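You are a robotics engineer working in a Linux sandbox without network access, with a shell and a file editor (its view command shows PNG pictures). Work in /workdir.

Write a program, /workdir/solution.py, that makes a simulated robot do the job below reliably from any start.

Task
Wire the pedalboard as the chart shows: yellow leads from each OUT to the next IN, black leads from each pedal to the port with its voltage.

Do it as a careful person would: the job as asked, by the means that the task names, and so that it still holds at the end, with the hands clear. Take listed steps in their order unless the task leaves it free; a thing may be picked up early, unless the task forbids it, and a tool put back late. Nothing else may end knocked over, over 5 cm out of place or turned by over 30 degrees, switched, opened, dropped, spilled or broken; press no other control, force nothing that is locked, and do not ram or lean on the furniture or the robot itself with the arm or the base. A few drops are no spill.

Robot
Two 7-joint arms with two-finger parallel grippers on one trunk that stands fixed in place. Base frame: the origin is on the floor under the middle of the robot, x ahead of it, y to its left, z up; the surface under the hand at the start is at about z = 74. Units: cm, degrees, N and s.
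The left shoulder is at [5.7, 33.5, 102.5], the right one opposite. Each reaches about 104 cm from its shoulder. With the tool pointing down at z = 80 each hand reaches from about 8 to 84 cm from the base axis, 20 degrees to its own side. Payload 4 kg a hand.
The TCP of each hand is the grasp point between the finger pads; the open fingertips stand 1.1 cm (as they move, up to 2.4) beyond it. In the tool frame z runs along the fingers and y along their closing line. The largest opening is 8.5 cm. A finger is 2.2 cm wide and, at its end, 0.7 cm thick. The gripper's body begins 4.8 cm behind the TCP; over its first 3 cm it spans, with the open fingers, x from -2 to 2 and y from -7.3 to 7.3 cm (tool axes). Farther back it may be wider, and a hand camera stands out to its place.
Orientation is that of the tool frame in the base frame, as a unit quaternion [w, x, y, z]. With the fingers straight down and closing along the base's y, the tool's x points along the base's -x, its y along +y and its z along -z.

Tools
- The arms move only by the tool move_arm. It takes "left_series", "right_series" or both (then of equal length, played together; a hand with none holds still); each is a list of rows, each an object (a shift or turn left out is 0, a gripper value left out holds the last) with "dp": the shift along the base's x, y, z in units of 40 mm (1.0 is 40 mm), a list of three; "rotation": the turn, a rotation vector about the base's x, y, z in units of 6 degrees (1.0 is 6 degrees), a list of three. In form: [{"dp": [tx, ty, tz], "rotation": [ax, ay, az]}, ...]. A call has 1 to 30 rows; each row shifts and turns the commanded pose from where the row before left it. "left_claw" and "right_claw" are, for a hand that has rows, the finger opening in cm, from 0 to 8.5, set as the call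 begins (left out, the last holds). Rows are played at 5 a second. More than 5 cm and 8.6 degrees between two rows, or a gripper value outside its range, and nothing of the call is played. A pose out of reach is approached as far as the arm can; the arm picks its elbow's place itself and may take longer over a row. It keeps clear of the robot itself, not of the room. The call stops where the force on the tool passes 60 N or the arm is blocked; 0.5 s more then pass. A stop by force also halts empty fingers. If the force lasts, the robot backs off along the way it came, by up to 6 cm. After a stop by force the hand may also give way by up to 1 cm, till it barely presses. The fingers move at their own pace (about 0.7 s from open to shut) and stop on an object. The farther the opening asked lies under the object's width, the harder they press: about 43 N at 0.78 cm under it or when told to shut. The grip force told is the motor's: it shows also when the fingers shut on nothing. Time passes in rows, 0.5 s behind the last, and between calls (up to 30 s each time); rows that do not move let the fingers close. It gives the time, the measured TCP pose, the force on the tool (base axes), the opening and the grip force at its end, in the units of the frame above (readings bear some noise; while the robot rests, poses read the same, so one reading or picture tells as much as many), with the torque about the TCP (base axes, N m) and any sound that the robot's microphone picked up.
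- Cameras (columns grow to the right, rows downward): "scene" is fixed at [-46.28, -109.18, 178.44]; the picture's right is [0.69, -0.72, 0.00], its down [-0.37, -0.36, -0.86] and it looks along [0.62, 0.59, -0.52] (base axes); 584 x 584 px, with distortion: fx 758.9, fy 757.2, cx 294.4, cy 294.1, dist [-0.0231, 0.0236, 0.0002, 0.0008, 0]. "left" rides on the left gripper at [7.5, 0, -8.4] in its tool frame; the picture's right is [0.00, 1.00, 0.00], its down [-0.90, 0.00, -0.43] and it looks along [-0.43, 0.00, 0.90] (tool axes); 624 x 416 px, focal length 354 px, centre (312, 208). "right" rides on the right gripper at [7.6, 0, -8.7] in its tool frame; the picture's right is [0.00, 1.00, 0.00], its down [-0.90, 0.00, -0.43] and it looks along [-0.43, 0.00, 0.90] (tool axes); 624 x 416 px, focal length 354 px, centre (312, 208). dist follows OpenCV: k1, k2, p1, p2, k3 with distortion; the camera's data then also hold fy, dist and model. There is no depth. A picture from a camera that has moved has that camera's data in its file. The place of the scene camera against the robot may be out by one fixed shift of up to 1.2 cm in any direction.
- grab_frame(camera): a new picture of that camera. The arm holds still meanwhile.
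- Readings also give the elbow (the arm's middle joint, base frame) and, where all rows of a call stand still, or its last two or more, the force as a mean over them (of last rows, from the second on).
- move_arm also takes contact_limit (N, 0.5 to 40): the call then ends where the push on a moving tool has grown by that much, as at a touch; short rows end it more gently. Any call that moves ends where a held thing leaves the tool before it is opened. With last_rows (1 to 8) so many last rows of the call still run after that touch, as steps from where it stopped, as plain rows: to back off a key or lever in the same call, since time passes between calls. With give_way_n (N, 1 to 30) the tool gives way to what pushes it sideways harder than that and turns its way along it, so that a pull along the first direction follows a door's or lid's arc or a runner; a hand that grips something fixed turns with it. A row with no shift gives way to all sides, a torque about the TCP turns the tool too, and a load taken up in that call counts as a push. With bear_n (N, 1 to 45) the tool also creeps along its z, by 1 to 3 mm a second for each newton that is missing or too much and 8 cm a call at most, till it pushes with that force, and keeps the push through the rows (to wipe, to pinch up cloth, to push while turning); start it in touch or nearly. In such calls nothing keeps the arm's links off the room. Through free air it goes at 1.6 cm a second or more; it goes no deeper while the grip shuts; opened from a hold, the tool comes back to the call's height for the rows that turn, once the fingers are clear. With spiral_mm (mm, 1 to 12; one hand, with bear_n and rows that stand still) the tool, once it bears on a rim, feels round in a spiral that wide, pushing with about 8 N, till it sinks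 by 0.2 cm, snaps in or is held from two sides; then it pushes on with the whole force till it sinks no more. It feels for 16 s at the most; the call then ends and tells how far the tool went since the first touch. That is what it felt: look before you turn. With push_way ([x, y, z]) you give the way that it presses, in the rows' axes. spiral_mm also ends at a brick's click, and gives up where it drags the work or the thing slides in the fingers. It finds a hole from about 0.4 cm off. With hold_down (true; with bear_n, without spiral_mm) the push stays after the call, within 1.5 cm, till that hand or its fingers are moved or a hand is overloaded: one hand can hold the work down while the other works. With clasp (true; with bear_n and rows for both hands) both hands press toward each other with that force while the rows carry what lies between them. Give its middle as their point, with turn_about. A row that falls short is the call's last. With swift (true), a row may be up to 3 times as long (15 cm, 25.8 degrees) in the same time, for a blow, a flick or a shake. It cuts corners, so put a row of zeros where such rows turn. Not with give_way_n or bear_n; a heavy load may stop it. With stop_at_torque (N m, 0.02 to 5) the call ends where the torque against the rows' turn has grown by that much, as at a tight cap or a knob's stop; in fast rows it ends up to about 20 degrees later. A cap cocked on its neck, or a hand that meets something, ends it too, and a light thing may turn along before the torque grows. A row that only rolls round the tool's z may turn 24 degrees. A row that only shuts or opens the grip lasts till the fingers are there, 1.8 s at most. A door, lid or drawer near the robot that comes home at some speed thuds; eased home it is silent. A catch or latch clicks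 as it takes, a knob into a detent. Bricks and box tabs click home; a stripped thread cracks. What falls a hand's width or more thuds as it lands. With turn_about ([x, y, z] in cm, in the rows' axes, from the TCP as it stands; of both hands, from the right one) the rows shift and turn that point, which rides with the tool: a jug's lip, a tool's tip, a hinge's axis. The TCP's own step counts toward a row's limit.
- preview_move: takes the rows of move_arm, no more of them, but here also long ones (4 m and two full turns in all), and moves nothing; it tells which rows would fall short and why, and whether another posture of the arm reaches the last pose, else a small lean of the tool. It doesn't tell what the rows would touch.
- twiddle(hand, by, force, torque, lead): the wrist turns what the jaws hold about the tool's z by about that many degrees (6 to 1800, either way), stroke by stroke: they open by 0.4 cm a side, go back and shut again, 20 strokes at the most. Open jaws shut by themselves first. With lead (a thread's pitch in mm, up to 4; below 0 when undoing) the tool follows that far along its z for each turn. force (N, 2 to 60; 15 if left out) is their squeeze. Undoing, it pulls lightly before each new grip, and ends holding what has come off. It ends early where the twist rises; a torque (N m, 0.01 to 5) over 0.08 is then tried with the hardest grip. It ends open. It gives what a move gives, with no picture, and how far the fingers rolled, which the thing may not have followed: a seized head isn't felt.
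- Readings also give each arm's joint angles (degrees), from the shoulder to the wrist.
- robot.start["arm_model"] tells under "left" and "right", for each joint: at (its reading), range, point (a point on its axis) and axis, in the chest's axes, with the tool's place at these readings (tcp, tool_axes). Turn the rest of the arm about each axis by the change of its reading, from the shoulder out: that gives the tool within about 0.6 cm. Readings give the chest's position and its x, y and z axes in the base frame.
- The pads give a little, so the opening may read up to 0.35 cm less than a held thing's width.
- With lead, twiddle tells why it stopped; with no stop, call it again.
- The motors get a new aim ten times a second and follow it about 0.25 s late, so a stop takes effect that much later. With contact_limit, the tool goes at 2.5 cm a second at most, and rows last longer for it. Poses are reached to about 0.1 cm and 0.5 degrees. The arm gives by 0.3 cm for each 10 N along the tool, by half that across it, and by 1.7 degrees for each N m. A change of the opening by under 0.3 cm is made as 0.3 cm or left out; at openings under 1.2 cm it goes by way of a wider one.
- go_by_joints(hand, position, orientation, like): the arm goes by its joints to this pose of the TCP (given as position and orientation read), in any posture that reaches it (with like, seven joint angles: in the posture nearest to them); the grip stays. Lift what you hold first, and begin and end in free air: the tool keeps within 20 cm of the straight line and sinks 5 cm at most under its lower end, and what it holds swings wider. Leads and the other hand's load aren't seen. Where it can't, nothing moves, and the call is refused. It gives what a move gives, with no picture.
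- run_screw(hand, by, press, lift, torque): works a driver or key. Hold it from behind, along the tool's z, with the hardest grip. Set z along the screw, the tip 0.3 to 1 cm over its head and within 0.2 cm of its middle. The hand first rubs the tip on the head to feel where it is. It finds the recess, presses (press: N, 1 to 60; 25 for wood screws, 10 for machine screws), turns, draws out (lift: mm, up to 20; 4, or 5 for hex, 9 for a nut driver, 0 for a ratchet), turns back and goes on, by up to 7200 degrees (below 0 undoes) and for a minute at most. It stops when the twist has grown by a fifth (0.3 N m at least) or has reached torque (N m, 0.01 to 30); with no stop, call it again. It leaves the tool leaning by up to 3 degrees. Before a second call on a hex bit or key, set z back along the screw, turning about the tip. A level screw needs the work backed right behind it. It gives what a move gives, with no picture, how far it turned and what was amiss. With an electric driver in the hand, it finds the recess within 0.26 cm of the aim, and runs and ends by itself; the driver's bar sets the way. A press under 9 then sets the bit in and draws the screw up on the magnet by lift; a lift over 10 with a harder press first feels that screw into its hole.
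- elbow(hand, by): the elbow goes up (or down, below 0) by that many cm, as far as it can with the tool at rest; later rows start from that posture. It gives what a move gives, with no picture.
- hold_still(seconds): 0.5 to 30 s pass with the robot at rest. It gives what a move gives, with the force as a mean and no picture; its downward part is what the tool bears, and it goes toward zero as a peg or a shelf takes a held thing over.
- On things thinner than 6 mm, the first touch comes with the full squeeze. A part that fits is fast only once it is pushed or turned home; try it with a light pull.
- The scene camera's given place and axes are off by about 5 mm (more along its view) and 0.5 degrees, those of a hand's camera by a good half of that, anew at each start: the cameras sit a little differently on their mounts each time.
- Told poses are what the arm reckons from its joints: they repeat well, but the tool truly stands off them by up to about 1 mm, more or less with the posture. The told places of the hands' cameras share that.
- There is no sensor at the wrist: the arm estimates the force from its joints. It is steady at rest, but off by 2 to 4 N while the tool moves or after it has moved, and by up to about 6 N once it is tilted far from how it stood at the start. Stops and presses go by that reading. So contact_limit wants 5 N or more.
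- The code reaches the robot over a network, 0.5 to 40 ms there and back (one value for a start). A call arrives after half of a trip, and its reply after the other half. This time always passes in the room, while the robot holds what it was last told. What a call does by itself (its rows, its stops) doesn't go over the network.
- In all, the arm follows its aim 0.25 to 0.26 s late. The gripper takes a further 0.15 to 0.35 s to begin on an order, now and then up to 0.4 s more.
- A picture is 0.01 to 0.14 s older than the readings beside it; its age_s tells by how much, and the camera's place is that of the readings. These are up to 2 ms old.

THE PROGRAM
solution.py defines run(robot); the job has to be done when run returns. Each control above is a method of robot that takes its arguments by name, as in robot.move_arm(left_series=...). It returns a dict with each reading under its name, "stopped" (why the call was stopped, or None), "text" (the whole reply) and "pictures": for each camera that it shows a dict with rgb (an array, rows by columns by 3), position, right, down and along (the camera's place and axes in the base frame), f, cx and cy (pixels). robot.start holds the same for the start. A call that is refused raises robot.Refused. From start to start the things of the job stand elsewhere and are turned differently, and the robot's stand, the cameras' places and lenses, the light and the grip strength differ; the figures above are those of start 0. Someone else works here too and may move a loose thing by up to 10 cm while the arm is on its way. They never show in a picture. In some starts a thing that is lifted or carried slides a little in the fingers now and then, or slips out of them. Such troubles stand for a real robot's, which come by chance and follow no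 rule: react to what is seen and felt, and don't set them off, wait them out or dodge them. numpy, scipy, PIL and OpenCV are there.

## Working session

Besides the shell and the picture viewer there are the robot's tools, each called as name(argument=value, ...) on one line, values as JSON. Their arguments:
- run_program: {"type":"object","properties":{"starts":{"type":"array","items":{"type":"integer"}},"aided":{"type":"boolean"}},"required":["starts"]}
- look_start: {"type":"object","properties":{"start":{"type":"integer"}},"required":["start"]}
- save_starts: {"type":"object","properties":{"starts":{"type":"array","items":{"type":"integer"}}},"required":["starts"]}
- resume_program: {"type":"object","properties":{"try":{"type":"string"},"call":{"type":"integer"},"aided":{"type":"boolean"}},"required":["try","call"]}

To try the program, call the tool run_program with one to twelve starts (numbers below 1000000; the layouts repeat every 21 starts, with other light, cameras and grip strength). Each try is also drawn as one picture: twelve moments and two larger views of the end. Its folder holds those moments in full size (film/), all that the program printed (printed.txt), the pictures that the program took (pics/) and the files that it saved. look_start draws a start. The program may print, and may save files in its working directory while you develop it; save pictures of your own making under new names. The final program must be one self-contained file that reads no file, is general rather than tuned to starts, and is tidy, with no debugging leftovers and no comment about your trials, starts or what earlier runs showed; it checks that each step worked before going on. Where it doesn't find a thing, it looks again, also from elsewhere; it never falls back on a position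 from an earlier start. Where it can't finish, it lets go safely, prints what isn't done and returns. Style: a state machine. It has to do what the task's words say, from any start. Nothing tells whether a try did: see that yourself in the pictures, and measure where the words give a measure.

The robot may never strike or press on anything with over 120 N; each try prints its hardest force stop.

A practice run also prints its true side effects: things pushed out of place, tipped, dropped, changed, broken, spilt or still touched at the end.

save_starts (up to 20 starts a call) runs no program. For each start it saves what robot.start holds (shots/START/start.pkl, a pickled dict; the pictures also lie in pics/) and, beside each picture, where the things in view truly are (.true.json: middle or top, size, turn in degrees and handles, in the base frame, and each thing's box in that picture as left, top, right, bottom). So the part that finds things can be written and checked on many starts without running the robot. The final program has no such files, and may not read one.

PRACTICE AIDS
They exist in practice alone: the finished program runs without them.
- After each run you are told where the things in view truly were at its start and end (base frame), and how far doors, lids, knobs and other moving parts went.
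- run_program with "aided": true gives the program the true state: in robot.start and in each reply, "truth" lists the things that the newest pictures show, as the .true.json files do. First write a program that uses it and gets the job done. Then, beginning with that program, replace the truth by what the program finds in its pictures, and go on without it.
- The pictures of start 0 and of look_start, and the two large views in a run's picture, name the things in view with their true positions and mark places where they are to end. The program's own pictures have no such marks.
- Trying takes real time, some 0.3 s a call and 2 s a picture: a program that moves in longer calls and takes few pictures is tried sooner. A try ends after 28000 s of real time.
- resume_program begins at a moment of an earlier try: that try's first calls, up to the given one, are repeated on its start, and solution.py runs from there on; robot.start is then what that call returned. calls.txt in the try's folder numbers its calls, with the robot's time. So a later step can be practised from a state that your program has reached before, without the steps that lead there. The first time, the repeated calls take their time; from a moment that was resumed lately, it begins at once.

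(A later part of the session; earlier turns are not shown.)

run_program(starts=[132,153,126,147,65,68,70,71,73,75,80,82])

```text
start 132: the program ran to its end; ended at 1363 s after 606 calls; force stops 0; side effects: none; picture: runs/023_start132/film.png
truly, at the start (base frame, cm): patch lead middle [26.6, 51.4, 74.4]; patch plug middle [14.7, 64.0, 74.7], turned 43.0 degrees; patch plug middle [38.5, 38.8, 74.7], turned 43.0 degrees; patch lead middle [33.6, 50.6, 74.4]; patch plug middle [21.5, 63.0, 74.7], turned 44.0 degrees; patch plug middle [45.8, 38.2, 74.7], turned 44.0 degrees; patch lead middle [37.0, 59.1, 74.4]; patch plug middle [24.4, 71.1, 74.7], turned 46.0 degrees; patch plug middle [49.5, 47.1, 74.7], turned 46.0 degrees; power lead middle [73.2, 17.9, 74.3]; power plug middle [60.3, 31.3, 74.6], turned 44.0 degrees; power plug middle [86.0, 4.5, 74.6], turned 44.0 degrees; power lead middle [57.9, 18.5, 74.3]; power plug middle [46.4, 33.1, 74.6], turned 39.0 degrees; power plug middle [69.9, 4.3, 74.6], turned 44.0 degrees; power lead middle [60.5, 16.6, 74.4]
truly, at the end (base frame, cm): patch lead middle [33.5, 52.0, 76.7]; patch plug middle [38.9, 60.5, 78.1], turned -46.0 degrees; patch plug middle [43.0, 56.4, 78.1], turned 135.0 degrees; patch lead middle [49.4, 39.1, 76.9]; patch plug middle [47.4, 52.0, 78.1], turned -45.0 degrees; patch plug middle [62.5, 36.9, 78.1], turned 135.0 degrees; patch lead middle [62.8, 22.3, 77.6]; patch plug middle [66.9, 32.5, 78.1], turned 136.0 degrees; patch plug middle [72.0, 27.3, 78.1], turned -45.0 degrees; power lead middle [52.2, 32.2, 76.1]; power plug middle [54.2, 43.7, 78.1], turned -45.0 degrees; power plug middle [64.0, 33.9, 78.1], turned 135.0 degrees; power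 lead middle [37.7, 48.3, 76.9]; power plug middle [36.0, 61.9, 78.1], turned -44.0 degrees; power plug middle [51.5, 46.4, 78.1], turned 134.0 degrees; power lead middle [44.4, 40.7, 76.5]
moves 27 setbacks 3 plugged 12 open 0 sim 1363 wall 2027

start 153: the program ran to its end; ended at 1286 s after 686 calls; force stops 0; side effects: none; picture: runs/023_start153/film.png
truly, at the start (base frame, cm): patch lead middle [26.6, 51.4, 74.4]; patch plug middle [14.7, 64.0, 74.7], turned 43.0 degrees; patch plug middle [38.5, 38.8, 74.7], turned 43.0 degrees; patch lead middle [33.6, 50.6, 74.4]; patch plug middle [21.5, 63.0, 74.7], turned 44.0 degrees; patch plug middle [45.8, 38.2, 74.7], turned 44.0 degrees; patch lead middle [37.0, 59.1, 74.4]; patch plug middle [24.4, 71.1, 74.7], turned 46.0 degrees; patch plug middle [49.5, 47.1, 74.7], turned 46.0 degrees; power lead middle [73.2, 17.9, 74.3]; power plug middle [60.3, 31.3, 74.6], turned 44.0 degrees; power plug middle [86.0, 4.5, 74.6], turned 44.0 degrees; power lead middle [57.9, 18.5, 74.3]; power plug middle [46.4, 33.1, 74.6], turned 39.0 degrees; power plug middle [69.9, 4.3, 74.6], turned 44.0 degrees; power lead middle [60.5, 16.6, 74.4]
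truly, at the end (base frame, cm): patch lead middle [33.5, 52.0, 76.7]; patch plug middle [38.9, 60.5, 78.1], turned -45.0 degrees; patch plug middle [43.0, 56.4, 78.1], turned 135.0 degrees; patch lead middle [49.3, 39.1, 77.0]; patch plug middle [47.3, 52.0, 78.1], turned -45.0 degrees; patch plug middle [62.5, 36.9, 78.1], turned 135.0 degrees; patch lead middle [62.2, 23.2, 77.1]; patch plug middle [66.9, 32.5, 78.1], turned -45.0 degrees; patch plug middle [72.0, 27.3, 78.1], turned 136.0 degrees; power lead middle [52.1, 32.3, 76.2]; power plug middle [54.2, 43.7, 78.1], turned -45.0 degrees; power plug middle [63.9, 33.9, 78.1], turned 135.0 degrees; power lead middle [37.6, 48.3, 77.0]; power plug middle [36.0, 61.9, 78.0], turned -45.0 degrees; power plug middle [51.5, 46.4, 78.1], turned 134.0 degrees; power lead middle [43.9, 41.0, 76.8]
moves 28 setbacks 1 plugged 12 open 0 sim 1286 wall 2002

start 126: the program ran to its end; ended at 1786 s after 843 calls; force stops 0; side effects: none; picture: runs/023_start126/film.png
truly, at the start (base frame, cm): patch lead middle [53.7, 21.0, 74.4]; patch plug middle [55.0, 38.3, 74.7], turned -4.0 degrees; patch plug middle [52.5, 3.7, 74.7], turned -4.0 degrees; patch lead middle [68.0, 26.3, 74.4]; patch plug middle [68.9, 43.6, 74.7], turned -3.0 degrees; patch plug middle [67.1, 8.9, 74.7], turned -3.0 degrees; patch lead middle [63.7, 23.3, 74.4]; patch plug middle [64.8, 40.6, 74.7], turned -4.0 degrees; patch plug middle [62.6, 6.0, 74.7], turned -4.0 degrees; power lead middle [67.6, -20.1, 74.3]; power plug middle [66.8, -1.7, 74.5], turned 0.0 degrees; power plug middle [65.9, -38.2, 74.6], turned -19.0 degrees; power lead middle [68.5, -35.3, 74.3]; power plug middle [68.8, -16.8, 74.6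], turned 1.0 degrees; power plug middle [68.2, -53.9, 74.5], turned -1.0 degrees; power lead middle [62.8, -23.7, 74.3]
truly, at the end (base frame, cm): patch lead middle [60.4, 18.0, 76.8]; patch plug middle [70.2, 20.3, 78.1], turned -90.0 degrees; patch plug middle [70.2, 14.5, 78.1], turned 90.0 degrees; patch lead middle [54.4, -17.0, 74.5]; patch plug middle [70.2, -19.3, 78.1], turned 90.0 degrees; patch plug middle [45.7, -14.6, 62.1], turned 104.0 degrees; patch lead middle [62.4, -2.3, 77.1]; patch plug middle [70.2, 8.3, 78.1], turned -89.0 degrees; patch plug middle [70.2, -13.1, 78.1], turned 90.0 degrees; power lead middle [56.9, -31.7, 74.5]; power plug middle [61.4, -15.6, 74.6], turned 117.0 degrees; power plug middle [54.7, -50.0, 74.6], turned 174.0 degrees; power lead middle [60.3, 2.2, 76.9]; power plug middle [69.2, 11.4, 78.1], turned 90.0 degrees; power plug middle [69.2, -6.2, 78.1], turned -90.0 degrees; power lead middle [60.8, 12.7, 77.1]
DEV TIME LIMIT
Not done: black lead between grey 18V and green 18V.
Not done: yellow lead between green OUT and brown IN.
moves 46 setbacks 21 plugged 9 open 2 sim 1786 wall 2713

start 147: the program ran to its end; ended at 1970 s after 937 calls; force stops 0; side effects: none; picture: runs/023_start147/film.png
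truly, at the start (base frame, cm): patch lead middle [53.7, 21.0, 74.4]; patch plug middle [55.0, 38.3, 74.7], turned -4.0 degrees; patch plug middle [52.5, 3.7, 74.7], turned -4.0 degrees; patch lead middle [68.0, 26.3, 74.4]; patch plug middle [68.9, 43.6, 74.7], turned -3.0 degrees; patch plug middle [67.1, 8.9, 74.7], turned -3.0 degrees; patch lead middle [63.7, 23.3, 74.4]; patch plug middle [64.8, 40.6, 74.7], turned -4.0 degrees; patch plug middle [62.6, 6.0, 74.7], turned -4.0 degrees; power lead middle [67.6, -20.1, 74.3]; power plug middle [66.8, -1.7, 74.5], turned 0.0 degrees; power plug middle [65.9, -38.2, 74.6], turned -19.0 degrees; power lead middle [68.5, -35.3, 74.3]; power plug middle [68.8, -16.8, 74.6], turned 1.0 degrees; power plug middle [68.2, -53.9, 74.5], turned -1.0 degrees; power lead middle [62.8, -23.7, 74.3]
truly, at the end (base frame, cm): patch lead middle [60.4, 18.1, 76.8]; patch plug middle [70.2, 20.3, 78.1], turned -90.0 degrees; patch plug middle [70.2, 14.5, 78.1], turned 90.0 degrees; patch lead middle [58.1, -33.1, 74.6]; patch plug middle [63.7, -16.7, 74.7], turned -21.0 degrees; patch plug middle [54.1, -50.0, 74.7], turned -8.0 degrees; patch lead middle [62.5, -2.3, 77.1]; patch plug middle [70.2, 8.3, 78.1], turned -90.0 degrees; patch plug middle [70.2, -13.1, 78.1], turned 89.0 degrees; power lead middle [57.0, -40.9, 74.4]; power plug middle [57.9, -22.4, 74.6], turned -16.0 degrees; power plug middle [56.9, -59.5, 74.6], turned 2.0 degrees; power lead middle [56.7, -41.5, 74.4]; power plug middle [56.4, -23.0, 74.6], turned -1.0 degrees; power plug middle [54.9, -59.8, 74.6], turned -11.0 degrees; power lead middle [60.6, 12.5, 77.2]
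DEV TIME LIMIT
Not done: black lead between blue 12V and grey 12V.
Not done: black lead between grey 18V and green 18V.
Not done: yellow lead between green OUT and brown IN.
moves 46 setbacks 26 plugged 6 open 3 sim 1970 wall 2929

start 65: the program ran to its end; ended at 1203 s after 614 calls; force stops 0; side effects: none; picture: runs/023_start65/film.png
truly, at the start (base frame, cm): patch lead middle [55.0, 19.5, 74.4]; patch plug middle [54.3, 36.8, 74.7], turned 3.0 degrees; patch plug middle [55.8, 2.1, 74.7], turned 3.0 degrees; patch lead middle [67.2, 11.8, 74.4]; patch plug middle [66.7, 29.1, 74.7], turned 2.0 degrees; patch plug middle [67.7, -5.5, 74.7], turned 2.0 degrees; patch lead middle [64.2, 22.7, 74.4]; patch plug middle [63.4, 40.0, 74.7], turned 3.0 degrees; patch plug middle [65.0, 5.4, 74.7], turned 3.0 degrees; power lead middle [54.7, -26.7, 74.3]; power plug middle [55.1, -8.1, 74.6], turned -1.0 degrees; power plug middle [54.3, -45.3, 74.6], turned -1.0 degrees; power lead middle [61.8, -33.4, 74.3]; power plug middle [65.2, -15.1, 74.6], turned -10.0 degrees; power plug middle [58.2, -51.6, 74.5], turned -11.0 degrees; power lead middle [66.0, -25.8, 74.3]
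truly, at the end (base frame, cm): patch lead middle [60.4, 18.1, 76.7]; patch plug middle [70.2, 20.3, 78.1], turned -90.0 degrees; patch plug middle [70.2, 14.5, 78.1], turned 90.0 degrees; patch lead middle [60.4, -22.6, 77.0]; patch plug middle [70.2, -19.3, 78.1], turned -90.0 degrees; patch plug middle [70.2, -26.6, 78.1], turned 90.0 degrees; patch lead middle [62.4, -2.3, 77.0]; patch plug middle [70.2, 8.3, 78.1], turned -90.0 degrees; patch plug middle [70.2, -13.1, 78.1], turned 90.0 degrees; power lead middle [60.8, 12.8, 77.0]; power plug middle [69.2, 23.4, 78.1], turned -90.0 degrees; power plug middle [69.2, 1.4, 78.0], turned 90.0 degrees; power lead middle [59.6, -9.4, 76.3]; power plug middle [69.2, -2.4, 78.1], turned -90.0 degrees; power plug middle [69.2, -16.2, 78.0], turned 92.0 degrees; power lead middle [60.0, 2.3, 76.7]
moves 28 setbacks 8 plugged 12 open 0 sim 1203 wall 2009

start 68: the program ran to its end; ended at 961 s after 486 calls; force stops 0; side effects: none; picture: runs/023_start68/film.png
truly, at the start (base frame, cm): patch lead middle [54.7, 6.9, 74.4]; patch plug middle [54.2, 24.2, 74.7], turned 2.0 degrees; patch plug middle [55.3, -10.5, 74.7], turned 2.0 degrees; patch lead middle [66.0, 14.7, 74.7]; patch plug middle [69.8, 31.5, 74.7], turned 173.0 degrees; patch plug middle [59.5, -1.4, 74.7], turned 151.0 degrees; patch lead middle [62.7, 10.6, 74.7]; patch plug middle [62.4, 28.0, 74.7], turned 180.0 degrees; patch plug middle [65.2, -6.5, 74.7], turned -170.0 degrees; power lead middle [53.8, -41.4, 74.3]; power plug middle [52.3, -22.8, 74.6], turned 5.0 degrees; power plug middle [55.3, -59.9, 74.6], turned 5.0 degrees; power lead middle [59.3, -37.4, 74.3]; power plug middle [59.9, -18.9, 74.6],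 turned -2.0 degrees; power plug middle [58.6, -56.0, 74.6], turned -2.0 degrees; power lead middle [65.0, -42.0, 74.3]
truly, at the end (base frame, cm): patch lead middle [60.4, 7.7, 76.8]; patch plug middle [70.2, 10.3, 78.1], turned -90.0 degrees; patch plug middle [70.2, 4.5, 78.1], turned 90.0 degrees; patch lead middle [62.5, -12.2, 77.1]; patch plug middle [70.2, -1.7, 78.1], turned -89.0 degrees; patch plug middle [70.2, -23.1, 78.1], turned 90.0 degrees; patch lead middle [60.3, -33.3, 77.4]; patch plug middle [70.2, -29.3, 78.1], turned 90.0 degrees; patch plug middle [70.2, -36.6, 78.1], turned -88.0 degrees; power lead middle [60.8, 2.8, 77.1]; power plug middle [69.2, 13.4, 78.1], turned -90.0 degrees; power plug middle [69.2, -8.6, 78.1], turned 90.0 degrees; power lead middle [60.0, -7.3, 76.7]; power plug middle [69.2, 1.4, 78.1], turned -90.0 degrees; power plug middle [69.2, -16.2, 78.1], turned 90.0 degrees; power lead middle [59.6, -19.0, 76.3]
moves 23 setbacks 1 plugged 12 open 0 sim 961 wall 1559

start 70: the program ran to its end; ended at 838 s after 423 calls; force stops 0; side effects: none; picture: runs/023_start70/film.png
truly, at the start (base frame, cm): patch lead middle [66.4, 24.6, 74.5]; patch plug middle [68.7, 41.8, 74.7], turned -6.0 degrees; patch plug middle [61.1, 8.3, 74.7], turned -26.0 degrees; patch lead middle [58.6, 11.6, 74.4]; patch plug middle [58.5, 29.0, 74.7], turned 0.0 degrees; patch plug middle [58.8, -5.7, 74.7], turned 1.0 degrees; patch lead middle [65.2, 12.8, 74.5]; patch plug middle [68.6, 29.7, 74.7], turned -15.0 degrees; patch plug middle [64.0, -4.5, 74.7], turned -1.0 degrees; power lead middle [52.5, -24.9, 74.3]; power plug middle [53.0, -6.3, 74.6], turned -2.0 degrees; power plug middle [52.0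, -43.5, 74.6], turned -2.0 degrees; power lead middle [58.0, -35.2, 74.3]; power plug middle [59.8, -16.7, 74.6], turned -6.0 degrees; power plug middle [56.1, -53.7, 74.6], turned -6.0 degrees; power lead middle [62.2, -33.6, 74.3]
truly, at the end (base frame, cm): patch lead middle [60.4, 13.1, 76.8]; patch plug middle [70.2, 15.3, 78.1], turned -90.0 degrees; patch plug middle [70.2, 9.5, 78.1], turned 90.0 degrees; patch lead middle [60.4, -27.5, 77.1]; patch plug middle [70.2, -24.3, 78.1], turned -90.0 degrees; patch plug middle [70.2, -31.6, 78.1], turned 90.0 degrees; patch lead middle [62.5, -7.2, 77.1]; patch plug middle [70.2, 3.3, 78.1], turned -90.0 degrees; patch plug middle [70.2, -18.1, 78.1], turned 90.0 degrees; power lead middle [60.8, 7.7, 77.1]; power plug middle [69.2, 18.4, 78.1], turned -90.0 degrees; power plug middle [69.2, -3.6, 78.1], turned 89.0 degrees; power lead middle [60.0, -1.9, 76.8]; power plug middle [69.2, 6.4, 78.1], turned -90.0 degrees; power plug middle [69.2, -11.2, 78.1], turned 90.0 degrees; power lead middle [59.6, -14.1, 76.5]
moves 20 setbacks 0 plugged 12 open 0 sim 838 wall 1346

start 71: the program ran to its end; ended at 947 s after 483 calls; force stops 0; side effects: none; picture: runs/023_start71/film.png
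truly, at the start (base frame, cm): patch lead middle [55.9, 8.5, 74.4]; patch plug middle [56.0, 25.9, 74.7], turned 0.0 degrees; patch plug middle [55.9, -8.8, 74.7], turned 0.0 degrees; patch lead middle [69.8, 15.3, 74.4]; patch plug middle [73.7, 32.2, 74.7], turned -14.0 degrees; patch plug middle [67.3, -1.9, 74.7], turned -5.0 degrees; patch lead middle [63.5, 8.1, 74.4]; patch plug middle [63.4, 25.5, 74.7], turned 0.0 degrees; patch plug middle [63.6, -9.2, 74.7], turned 0.0 degrees; power lead middle [64.5, -43.6, 74.3]; power plug middle [60.9, -25.3, 74.6], turned 11.0 degrees; power plug middle [68.1, -61.8, 74.6], turned 11.0 degrees; power lead middle [67.1, -33.6, 74.3]; power plug middle [66.6, -15.0, 74.6], turned 1.0 degrees; power plug middle [67.5, -52.1, 74.6], turned 0.0 degrees; power lead middle [60.8, -35.6, 74.3]
truly, at the end (base frame, cm): patch lead middle [60.4, 8.1, 76.7]; patch plug middle [70.2, 10.3, 78.1], turned -90.0 degrees; patch plug middle [70.2, 4.5, 78.1], turned 90.0 degrees; patch lead middle [60.3, -33.3, 77.5]; patch plug middle [70.2, -29.3, 78.1], turned 90.0 degrees; patch plug middle [70.2, -36.6, 78.1], turned -87.0 degrees; patch lead middle [62.4, -12.3, 77.1]; patch plug middle [70.2, -1.7, 78.1], turned -90.0 degrees; patch plug middle [70.2, -23.1, 78.1], turned 90.0 degrees; power lead middle [60.0, -7.0, 76.8]; power plug middle [69.2, 1.4, 78.0], turned -90.0 degrees; power plug middle [69.2, -16.2, 78.1], turned 90.0 degrees; power lead middle [59.6, -18.9, 76.5]; power plug middle [69.2, -12.4, 78.1], turned -90.0 degrees; power plug middle [69.2, -26.2, 78.1], turned 90.0 degrees; power lead middle [60.8, 2.8, 77.1]
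moves 23 setbacks 0 plugged 12 open 0 sim 947 wall 1495

start 73: the program ran to its end; ended at 1035 s after 519 calls; force stops 0; side effects: none; picture: runs/023_start73/film.png
truly, at the start (base frame, cm): patch lead middle [67.6, 17.7, 74.4]; patch plug middle [67.8, 35.0, 74.7], turned -1.0 degrees; patch plug middle [67.4, 0.3, 74.7], turned -1.0 degrees; patch lead middle [58.8, 17.0, 74.4]; patch plug middle [59.7, 34.4, 74.7], turned -3.0 degrees; patch plug middle [57.9, -0.3, 74.7], turned -3.0 degrees; patch lead middle [62.6, 18.7, 74.4]; patch plug middle [63.2, 36.0, 74.7], turned -2.0 degrees; patch plug middle [61.9, 1.3, 74.7], turned -2.0 degrees; power lead middle [59.6, -35.8, 74.3]; power plug middle [61.9, -17.4, 74.5], turned -4.0 degrees; power plug middle [58.6, -54.4, 74.5], turned 2.0 degrees; power lead middle [55.2, -28.4, 74.5]; power plug middle [60.4, -10.6, 74.5], turned -16.0 degrees; power plug middle [51.0, -46.5, 74.5], turned -14.0 degrees; power lead middle [66.1, -32.4, 74.3]
truly, at the end (base frame, cm): patch lead middle [60.4, 18.1, 76.6]; patch plug middle [70.2, 20.3, 78.1], turned -90.0 degrees; patch plug middle [70.2, 14.5, 78.1], turned 90.0 degrees; patch lead middle [60.3, -23.6, 77.5]; patch plug middle [70.2, -19.3, 78.1], turned 90.0 degrees; patch plug middle [70.2, -26.6, 78.1], turned -90.0 degrees; patch lead middle [62.5, -2.3, 77.0]; patch plug middle [70.2, 8.3, 78.1], turned -90.0 degrees; patch plug middle [70.2, -13.1, 78.1], turned 89.0 degrees; power lead middle [60.8, 12.5, 77.0]; power plug middle [69.2, 23.4, 78.1], turned -90.0 degrees; power plug middle [69.2, 1.4, 78.1], turned 90.0 degrees; power lead middle [60.0, 2.9, 76.7]; power plug middle [69.2, 11.4, 78.1], turned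 -90.0 degrees; power plug middle [69.2, -6.2, 78.1], turned 91.0 degrees; power lead middle [59.5, -9.1, 76.8]
moves 25 setbacks 0 plugged 12 open 0 sim 1035 wall 1704

start 75: the program ran to its end; ended at 868 s after 463 calls; force stops 0; side effects: none; picture: runs/023_start75/film.png
truly, at the start (base frame, cm): patch lead middle [52.7, 15.1, 74.4]; patch plug middle [52.2, 32.4, 74.7], turned 2.0 degrees; patch plug middle [53.2, -2.2, 74.7], turned 2.0 degrees; patch lead middle [69.2, 19.4, 74.4]; patch plug middle [71.1, 36.6, 74.7], turned -6.0 degrees; patch plug middle [67.3, 2.1, 74.7], turned -6.0 degrees; patch lead middle [63.9, 12.2, 74.4]; patch plug middle [66.2, 29.4, 74.7], turned -8.0 degrees; patch plug middle [61.6, -5.0, 74.7], turned -8.0 degrees; power lead middle [54.5, -31.7, 74.3]; power plug middle [54.7, -13.2, 74.6], turned 0.0 degrees; power plug middle [54.4, -50.3, 74.6], turned 0.0 degrees; power lead middle [63.7, -34.4, 74.3]; power plug middle [67.2, -16.2, 74.5], turned -1.0 degrees; power plug middle [59.5, -52.5, 74.5], turned -3.0 degrees; power lead middle [62.7, -31.7, 74.3]
truly, at the end (base frame, cm): patch lead middle [60.4, 13.1, 76.7]; patch plug middle [70.2, 15.3, 78.1], turned -90.0 degrees; patch plug middle [70.2, 9.5, 78.1], turned 90.0 degrees; patch lead middle [60.3, -28.0, 77.4]; patch plug middle [70.2, -24.3, 78.1], turned 88.0 degrees; patch plug middle [70.2, -31.6, 78.1], turned 85.0 degrees; patch lead middle [62.4, -7.3, 77.1]; patch plug middle [70.2, 3.3, 78.1], turned -90.0 degrees; patch plug middle [70.2, -18.1, 78.1], turned 90.0 degrees; power lead middle [60.8, 7.8, 77.1]; power plug middle [69.2, 18.4, 78.1], turned -90.0 degrees; power plug middle [69.2, -3.6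, 78.1], turned 90.0 degrees; power lead middle [59.5, -14.4, 76.5]; power plug middle [69.2, -7.4, 78.0], turned -90.0 degrees; power plug middle [69.2, -21.2, 78.1], turned 90.0 degrees; power lead middle [60.0, -2.5, 76.7]
moves 22 setbacks 2 plugged 12 open 0 sim 868 wall 1451

start 80: the program ran to its end; ended at 949 s after 479 calls; force stops 0; side effects: none; picture: runs/023_start80/film.png
truly, at the start (base frame, cm): patch lead middle [53.9, 12.9, 74.4]; patch plug middle [55.3, 30.2, 74.7], turned -4.0 degrees; patch plug middle [52.5, -4.4, 74.7], turned -4.0 degrees; patch lead middle [69.3, 16.3, 74.4]; patch plug middle [71.1, 33.5, 74.7], turned -6.0 degrees; patch plug middle [67.5, -1.0, 74.7], turned -6.0 degrees; patch lead middle [62.1, 12.8, 74.4]; patch plug middle [63.3, 30.1, 74.7], turned -4.0 degrees; patch plug middle [60.9, -4.5, 74.7], turned -4.0 degrees; power lead middle [55.0, -25.0, 74.3]; power plug middle [57.4, -6.5, 74.6], turned -7.0 degrees; power plug middle [52.6, -43.4, 74.6], turned -7.0 degrees; power lead middle [59.2, -34.4, 74.3]; power plug middle [59.0, -15.9, 74.6], turned 1.0 degrees; power plug middle [59.4, -53.0, 74.6], turned 1.0 degrees; power lead middle [67.4, -29.3, 74.3]
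truly, at the end (base frame, cm): patch lead middle [60.4, 13.0, 76.7]; patch plug middle [70.2, 15.3, 78.1], turned -90.0 degrees; patch plug middle [70.2, 9.5, 78.1], turned 90.0 degrees; patch lead middle [60.4, -27.5, 77.0]; patch plug middle [70.2, -24.3, 78.1], turned -90.0 degrees; patch plug middle [70.2, -31.6, 78.1], turned 90.0 degrees; patch lead middle [62.5, -7.3, 77.0]; patch plug middle [70.2, 3.3, 78.1], turned -90.0 degrees; patch plug middle [70.2, -18.1, 78.1], turned 90.0 degrees; power lead middle [60.1, -1.8, 76.7]; power plug middle [69.2, 6.4, 78.1], turned -90.0 degrees; power plug middle [69.2, -11.2, 78.1], turned 90.0 degrees; power lead middle [60.8, 7.8, 77.1]; power plug middle [69.2, 18.4, 78.1], turned -90.0 degrees; power plug middle [69.2, -3.6, 78.1], turned 89.0 degrees; power lead middle [59.6, -14.1, 76.4]
moves 21 setbacks 0 plugged 12 open 0 sim 949 wall 1510

start 82: the program ran to its end; ended at 896 s after 453 calls; force stops 0; side effects: none; picture: runs/023_start82/film.png
truly, at the start (base frame, cm): patch lead middle [62.2, 12.7, 74.4]; patch plug middle [58.3, 29.5, 74.7], turned 8.0 degrees; patch plug middle [66.3, -4.1, 74.7], turned 10.0 degrees; patch lead middle [56.4, 1.9, 74.4]; patch plug middle [57.1, 19.2, 74.7], turned -2.0 degrees; patch plug middle [55.7, -15.5, 74.7], turned -2.0 degrees; patch lead middle [61.5, 3.8, 74.5]; patch plug middle [66.3, 20.1, 74.7], turned -25.0 degrees; patch plug middle [61.2, -13.5, 74.7], turned 6.0 degrees; power lead middle [54.4, -45.8, 74.3]; power plug middle [54.5, -27.2, 74.6], turned 0.0 degrees; power plug middle [54.2, -64.4, 74.6], turned 0.0 degrees; power lead middle [67.6, -43.5, 74.3]; power plug middle [67.2, -25.0, 74.6], turned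 1.0 degrees; power plug middle [67.9, -62.1, 74.6], turned 1.0 degrees; power lead middle [60.6, -45.3, 74.3]
truly, at the end (base frame, cm): patch lead middle [60.4, 3.1, 76.7]; patch plug middle [70.2, 5.3, 78.1], turned -90.0 degrees; patch plug middle [70.2, -0.5, 78.1], turned 90.0 degrees; patch lead middle [60.3, -38.1, 77.5]; patch plug middle [70.2, -34.3, 78.1], turned 90.0 degrees; patch plug middle [70.2, -41.6, 78.1], turned -87.0 degrees; patch lead middle [62.5, -17.3, 77.0]; patch plug middle [70.2, -6.7, 78.1], turned -90.0 degrees; patch plug middle [70.2, -28.1, 78.1], turned 90.0 degrees; power lead middle [60.8, -2.3, 77.1]; power plug middle [69.2, 8.4, 78.1], turned -90.0 degrees; power plug middle [69.2, -13.6, 78.1], turned 90.0 degrees; power lead middle [59.6, -24.5, 76.5]; power plug middle [69.2, -17.4, 78.1], turned -90.0 degrees; power plug middle [69.2, -31.2, 78.1], turned 90.0 degrees; power lead middle [60.0, -11.9, 76.8]
moves 21 setbacks 1 plugged 12 open 0 sim 896 wall 1436
```

```bash
cd /workdir; python3 tmp/br.py 023_start126 023_start147 023_start65 023_start132 023_start153; cat tmp/sv.py | head -40
```

```text
== 023_start126
1 rB(-7,-40,y-87)t-34>(-15,-54,y-97) | 2 rB(-5,-36,y-110)t-24>(-10,-53,y-97) ? | 3 rY(-3,12,y-93)R>(-9,-57,y-92) | 4 lY(-8,9,y-94)t28>greenIN rock rock | 5 lY(-15,13,y83)t12>blueOUT ? | 6 lY(-18,7,y-94)t12>blueIN ? | 7 lY(-16,40,y89)t12>redOUT | 8 rB(-10,-18,y83)>(-16,-3,y92) ? | 9 lB(-17,-3,y91)t12>red9V | 10 lB(-15,-4,y-89)t12>grey9V | 11 rB(-10,-53,y-102)R>(-16,-57,y-108) | 12 rB(-2,-55,y-74)>(-7,-59,y-95) ? | 13 rY(-10,-25,y85)t20>greenOUT ? | 14 rBc(-4,-33,y70)t-44T>(-15,-25,y87) | 15 rB(-10,-51,y-70)>(-12,-57,y-95) | 16 rB(-8,-24,y72)R>(-13,-17,y92) !LOOK | 17 rB(-8,-20,y83)t28>blue12V !GRASP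 ? | 18 rB(-7,-21,y68)t24>(-12,-12,y91) !LOOK | 19 rB(-17,-53,y-87)>(-18,-59,y-105) | 20 rB(-8,-22,y60)t20>blue12V !GRASP | 21 rB(-11,-26,y75)R>(-16,-12,y89) !LOOK | 22 rB(-11,-26,y76)R>(-9,-30,y72) !LOOK | 23 rB(-11,-27,y76)R>(-16,-24,y87) !LOOK | 24 rBc(-12,-32,y88)t-34>(-15,-30,y85) ? | 25 rB(-12,-20,y47)>(-16,-20,y97) !LOOK ? | 26 rB(-12,-56,y-88)>(-7,-59,y-81) | 27 rB(-12,-23,y47)t28>blue12V !GRASP | 28 rB(-12,-23,y49)t20>blue12V !GRASP | 29 rB(-12,-23,y50)t28>blue12V !GRASP | 30 rB(-12,-23,y47)t20>blue12V !GRASP | 31 rB(-13,-28,y89)R>(-9,-30,y72) !GRASP ? | 32 rB(-13,-26,y86)R>(-16,-15,y88) !GRASP | 33 rBc(-14,-31,y91)t-44T>(-7,-36,y90) !GRASP | 34 rB(-12,-23,y70)>(-10,-14,y93) !GRASP | 35 rBc(-14,-29,y78)t12>(-10,-35,y69) ? | 36 rBc(-8,-32,y69)>(-15,-29,y84) !GRASP ? | 37 rB(-8,-30,y76)t28>blue12V !GRASP ? | 38 rB(-8,-29,y74)t20>blue12V !GRASP ? | 39 rBc(-10,-36,y68)>(-16,-33,y84) ? | 40 rB(-11,-26,y44)t24>(-16,-21,y106) !GRASP | 41 rBc(-15,-31,y60)>(-12,-38,y106) | 42 rB(-12,-31,y96)R>(-16,-17,y106) | 43 rB(-16,-17,y121)t28>blue12V | 44 rB(-15,-17,y-114)t12>grey12V | 45 rB(-9,-15,y69)t12>grey18V !LOOK | 46 rBc(-10,-19,y66)t12>(-12,-17,y84) TIME LIMIT
== 023_start147
1 rB(-7,-40,y-87)t-34>(-15,-54,y-98) | 2 rB(-5,-36,y-111)t-24>(-10,-54,y-97) | 3 rY(-4,12,y-93)R>(-9,-58,y-92) ? | 4 lY(-8,9,y-94)t28>greenIN spi rock ? | 5 lY(-15,12,y83)t12>blueOUT rock | 6 lY(-18,7,y-94)t12>blueIN rock ? | 7 lY(-16,40,y89)t12>redOUT ? | 8 rB(-10,-17,y83)>(-16,-4,y93) | 9 lB(-16,-3,y91)t12>red9V ? | 10 lB(-15,-4,y-88)t12>grey9V !WITHDRAW ? | 11 rB(-15,-6,y-100)t12>grey9V !WITHDRAW ? | 12 lB(-17,-2,y-65)t20>grey9V ? | 13 rY(-9,-58,y-91)>(-16,-58,y-104) | 14 rB(-10,-54,y-101)>(-13,-58,y-103) | 15 rB(-2,-53,y-87)>(-9,-58,y-98) ? | 16 rB(-9,-58,y-101)>(-18,-60,y-110) ? | 17 rB(-9,-35,y78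)R>(-10,-21,y87) !GRASP ? | 18 rB(-6,-29,y68)R>(-7,-16,y84) !LOOK ? | 19 rB(-6,-29,y68)R>(-12,-16,y90) !LOOK ? | 20 rB(-6,-28,y68)t-34T>(-15,-21,y94) !LOOK ? | 21 rY(-8,-26,y76)t-24>(-10,-18,y82) !GRASP ? | 22 rB(-6,-29,y68)R>(-10,-21,y88) !LOOK ? | 23 rYc(-10,-33,y63)>(-10,-24,y80) | 24 rYc(-11,-28,y79)>(-15,-22,y79) ? | 25 rB(-6,-26,y84)R>(-7,-16,y83) !LOOK ? | 26 rB(-10,-41,y74)R>(-9,-21,y85) !GRASP ? | 27 rB(-6,-26,y83)R>(-15,3,y92) !LOOK ? | 28 rB(-6,-26,y84)R>(-15,-1,y92) !LOOK ? | 29 rB(-6,-26,y84)R>(-16,8,y93) !LOOK ? | 30 rB(-6,-26,y83)R>(-15,3,y92) !LOOK ? | 31 rB(-6,-26,y84)R>(-15,-1,y93) !LOOK ? | 32 rB(-6,-26,y84)R>(-16,8,y93) !LOOK ? | 33 rBc(-7,-32,y68)>(-11,-29,y76) | 34 rB(-17,-56,y-113)T>(-18,-60,y-104) ? | 35 rB(-9,-23,y95)t28>blue12V !GRASP ? | 36 rB(-9,-23,y101)t28>blue12V !GRASP ? | 37 lB(-9,-23,y98)t-44>(-15,27,y89) !GRASP ? | 38 rB(-9,-23,y97)t28>blue12V !GRASP | 39 rBc(-9,-27,y92)>(-14,-25,y85) | 40 rB(-13,-21,y74)t28>blue12V !GRASP ? | 41 rY(-13,-12,y76)>(-7,-16,y74) ? | 42 rB(-14,-21,y88)>(-18,-16,y93) !GRASP | 43 rB(-13,-21,y74)t20>blue12V !GRASP | 44 rB(-13,-21,y73)t28>blue12V !GRASP | 45 rB(-14,-25,y89)R>(-16,-30,y95) !LOOK ? | 46 rB(-16,-58,y-102)>(-9,-58,y-81) !GRASP TIME LIMIT
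== 023_start65
1 rB(-13,-50,y-101)>(-17,-58,y-104) | 2 rB(-1,-45,y-70)T>(-6,-54,y-88) | 3 rY(-3,-3,y-88)R>(-11,-57,y-93) | 4 rY(-7,2,y-84)t6>greenIN rock rock | 5 lY(-12,13,y81)t12>blueOUT | 6 lY(-15,5,y-87)t12>blueIN !CARRY | 7 lY(-15,4,y-88)t20>blueIN rock | 8 lY(-17,38,y85)t12>redOUT rock | 9 lB(-16,-7,y89)t6>red9V !WITHDRAW | 10 lB(-17,26,y78)t12>red9V !WITHDRAW | 11 lB(-17,31,y90)t20>red9V | 12 lB(-15,-4,y-86)t12>grey9V !WITHDRAW | 13 rB(-17,-3,y-93)t12>grey9V !WITHDRAW | 14 lB(-6,-1,y-74)t12>grey9V !WITHDRAW | 15 lB(-3,0,y-27)t20>grey9V spi !WITHDRAW | 16 rB(-17,-1,y-85)t20>grey9V | 17 rB(-8,-17,y96)t28>blue12V !WITHDRAW | 18 lB(-19,17,y102)t12>blue12V | 19 rY(-11,-56,y-90)>(-8,-58,y-86) | 20 rBc(-9,-22,y75)t-34>(-14,-22,y88) | 21 rB(-8,-18,y-72)t12>grey12V | 22 rB(-15,-13,y102)t12>grey18V | 23 rY(-13,-25,y99)R>(-8,-24,y86) | 24 rB(-13,-32,y-93)t12>green18V | 25 rY(-10,-23,y88)t20>greenOUT | 26 rY(-18,-41,y-93)t20>brownIN
== 023_start132
1 lB(-7,-41,y-91)t-44T>(-14,-43,y-101) | 2 lYc(-3,43,y-95)>(-8,38,y-95) | 3 lYc(-5,20,y-74)t24>(-10,-36,y-91) | 4 lY(-11,12,y-91)t12>greenIN rock rock rock !SEAT | 5 lY@(-2,-1,y0)t12>greenIN | 6 lY(-15,51,y88)>(-9,63,y80) | 7 lY(-14,23,y84)t12>blueOUT | 8 lY(-15,31,y-101)t12>blueIN rock | 9 lY(-15,51,y86)t12>redOUT rock | 10 lB(-14,7,y84)t12>red9V | 11 lB(-13,-28,y-92)t-34T>(-17,-42,y-93) | 12 lB(-14,5,y-100)t12>grey9V | 13 lB(-16,-5,y89)t12>blue12V !CARRY | 14 lBc(-16,17,y32)>(-15,8,y90) | 15 lB(-15,15,y78)t20>blue12V !WITHDRAW | 16 lB(-18,25,y62)t12>blue12V | 17 lB(-16,-6,y-92)t20>grey12V | 18 lB(-6,-7,y79)t12>grey18V | 19 lY(-13,-38,y-85)t-44T>(-6,-45,y-82) | 20 lY(-13,-13,y102)R>(-8,-9,y92) | 21 lY(-6,-41,y-87)t-44T>(-11,-45,y-96) | 22 lB(-12,-21,y-95)t12>green18V | 23 lY(-8,-13,y85)>(-12,-12,y93) | 24 lY(-12,-12,y93)t20>greenOUT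 rock | 25 lY(-16,-32,y-90)t20>brownIN rock
== 023_start153
1 lB(-7,-43,y-91)t-44T>(-13,-46,y-101) | 2 lYc(-3,42,y-91)>(-8,38,y-91) | 3 lYc(-6,27,y-70)>(-11,20,y-70) | 4 lYc(-8,12,y-63)t24>(-9,-37,y-90) | 5 lY(-11,11,y-90)t12>greenIN | 6 lY(-15,49,y88)>(-7,61,y78) | 7 lY(-14,21,y84)t12>blueOUT | 8 lY(-14,29,y-104)t12>blueIN | 9 lY(-15,49,y84)t12>redOUT | 10 lB(-15,5,y84)t12>red9V | 11 lB(-13,-30,y-92)t-34T>(-16,-43,y-92) | 12 lB(-15,3,y-97)t12>grey9V | 13 lB(-15,-6,y91)t20>blue12V !CARRY | 14 lB(-11,20,y44)t-12>(-16,19,y89) | 15 lB(-17,20,y59)t12>blue12V | 16 lB(-18,-7,y-96)t12>grey12V | 17 lY(-8,-13,y90)R>(-12,-13,y95) | 18 lB(-6,-10,y80)>(-7,-13,y81) | 19 lB(-7,-13,y82)t12>grey18V | 20 lY(-11,-44,y-82)t-44T>(-9,-47,y-83) | 21 lY(-14,-15,y103)R>(-7,-10,y88) | 22 lY(-9,-42,y-91)t-44T>(-13,-47,y-100) | 23 lB(-14,-23,y-95)t12>green18V | 24 lYc(-8,-20,y72)>(-11,-17,y86) | 25 lY(-10,-13,y86)t20>greenOUT | 26 lY(-17,-33,y-93)t20>brownIN
"""sv.py run:move,move ... : stitched top views of the survey BEFORE each move, with the traced leads and the move"""
import sys,re; sys.path.insert(0,'/workdir/tmp')
from dat import *
ims=[]
for a in sys.argv[1:]:
    run,ms=a.split(':'); L=open(f'/workdir/runs/{run}/log.txt').read().split('\n')
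    for m in ms.split(','):
        i=next((i for i,l in enumerate(L) if l.startswith(f'MOVE {m} ')),len(L)-1); j=max(k for k in range(i) if re.match(r'S\d+ ',L[k])); n=int(L[j].split()[0][1:])
        k=j-1; idx=[]
        while not re.match(r'(LET_GO|INSPECT|READ_CHART|PLAN) ->',L[k]):
            g=re.search(r'pic (\d+) \w+ SURVEY',L[k]); idx+=[int(g[1])] if g else []; k-=1
        P=[pic(raw(run,x)) for x in sorted(idx)[:2]]; D=pickle.load(open(f'/workdir/runs/{run}/s{n:03d}.pkl','rb')); v0=D['sockets']['grey','18V'][1]
        c=1/6.2; pts=S.grid(np.array([5,v0+60,0.4]),-c*S.INWARD,-c*S.LEFTWARD,int(34/c),int(124/c)); im=np.zeros(pts.shape[:2]+(3,),np.float32)
        for p in P:
            sel=(p.shows(pts)&((pts[...,1]>v0-4)==(p.hand=='left')))|(p.shows(pts)&(im.sum(-1)==0)); im[sel]=p.sample(p.rgb,pts)[sel]
        im=np.ascontiguousarray(im[...,::-1].astype(np.uint8)); C=lambda p:(int((v0+60-p[1])/c),int((5-p[0])/c))
        for q,l in enumerate(D['leads']):
            col=[(255,0,0),(0,150,0),(0,0,255)][q%3]
            for p in l['course'][::2]: cv2.circle(im,C(p),1,col,-1)
            for p in l['plugs']: cv2.circle(im,C(p['middle']),9 if p['match'] else 4,col,1)
        g=re.match(r'MOVE.*?\((\S+) (\S+) .*',L[i])
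        if g:
            st=re.findall(r'\((\S+) (\S+) y\S+\)',L[i]); path=[(float(g[1]),float(g[2]))]+[(float(a),float(b)) for a,b in st]
            for a,b in zip(path,path[1:]): cv2.arrowedLine(im,C(a),C(b),(255,0,255),1,tipLength=5/max(np.hypot(*np.subtract(C(a),C(b))),5))
        cv2.putText(im,run.split('start')[1]+':'+m+' p%d'%min(idx),(4,14),0,.5,(255,0,255),2); ims.append(im)
while len(ims)%2: ims.append(ims[0]*0)
cv2.imwrite('/workdir/tmp/v.png',np.vstack([np.hstack(ims[i:i+2]) for i in range(0,len(ims),2)]))
```

```bash
cd /workdir && python3 tmp/sv.py 023_start126:1,2,3,4,8,11,12,13,14,16,21,27 && cp tmp/v.png tmp/v1.png && python3 tmp/sv.py 023_start147:3,4,11,13,14,15,16,17,18,25,35,43
```

```text
(no output)
```

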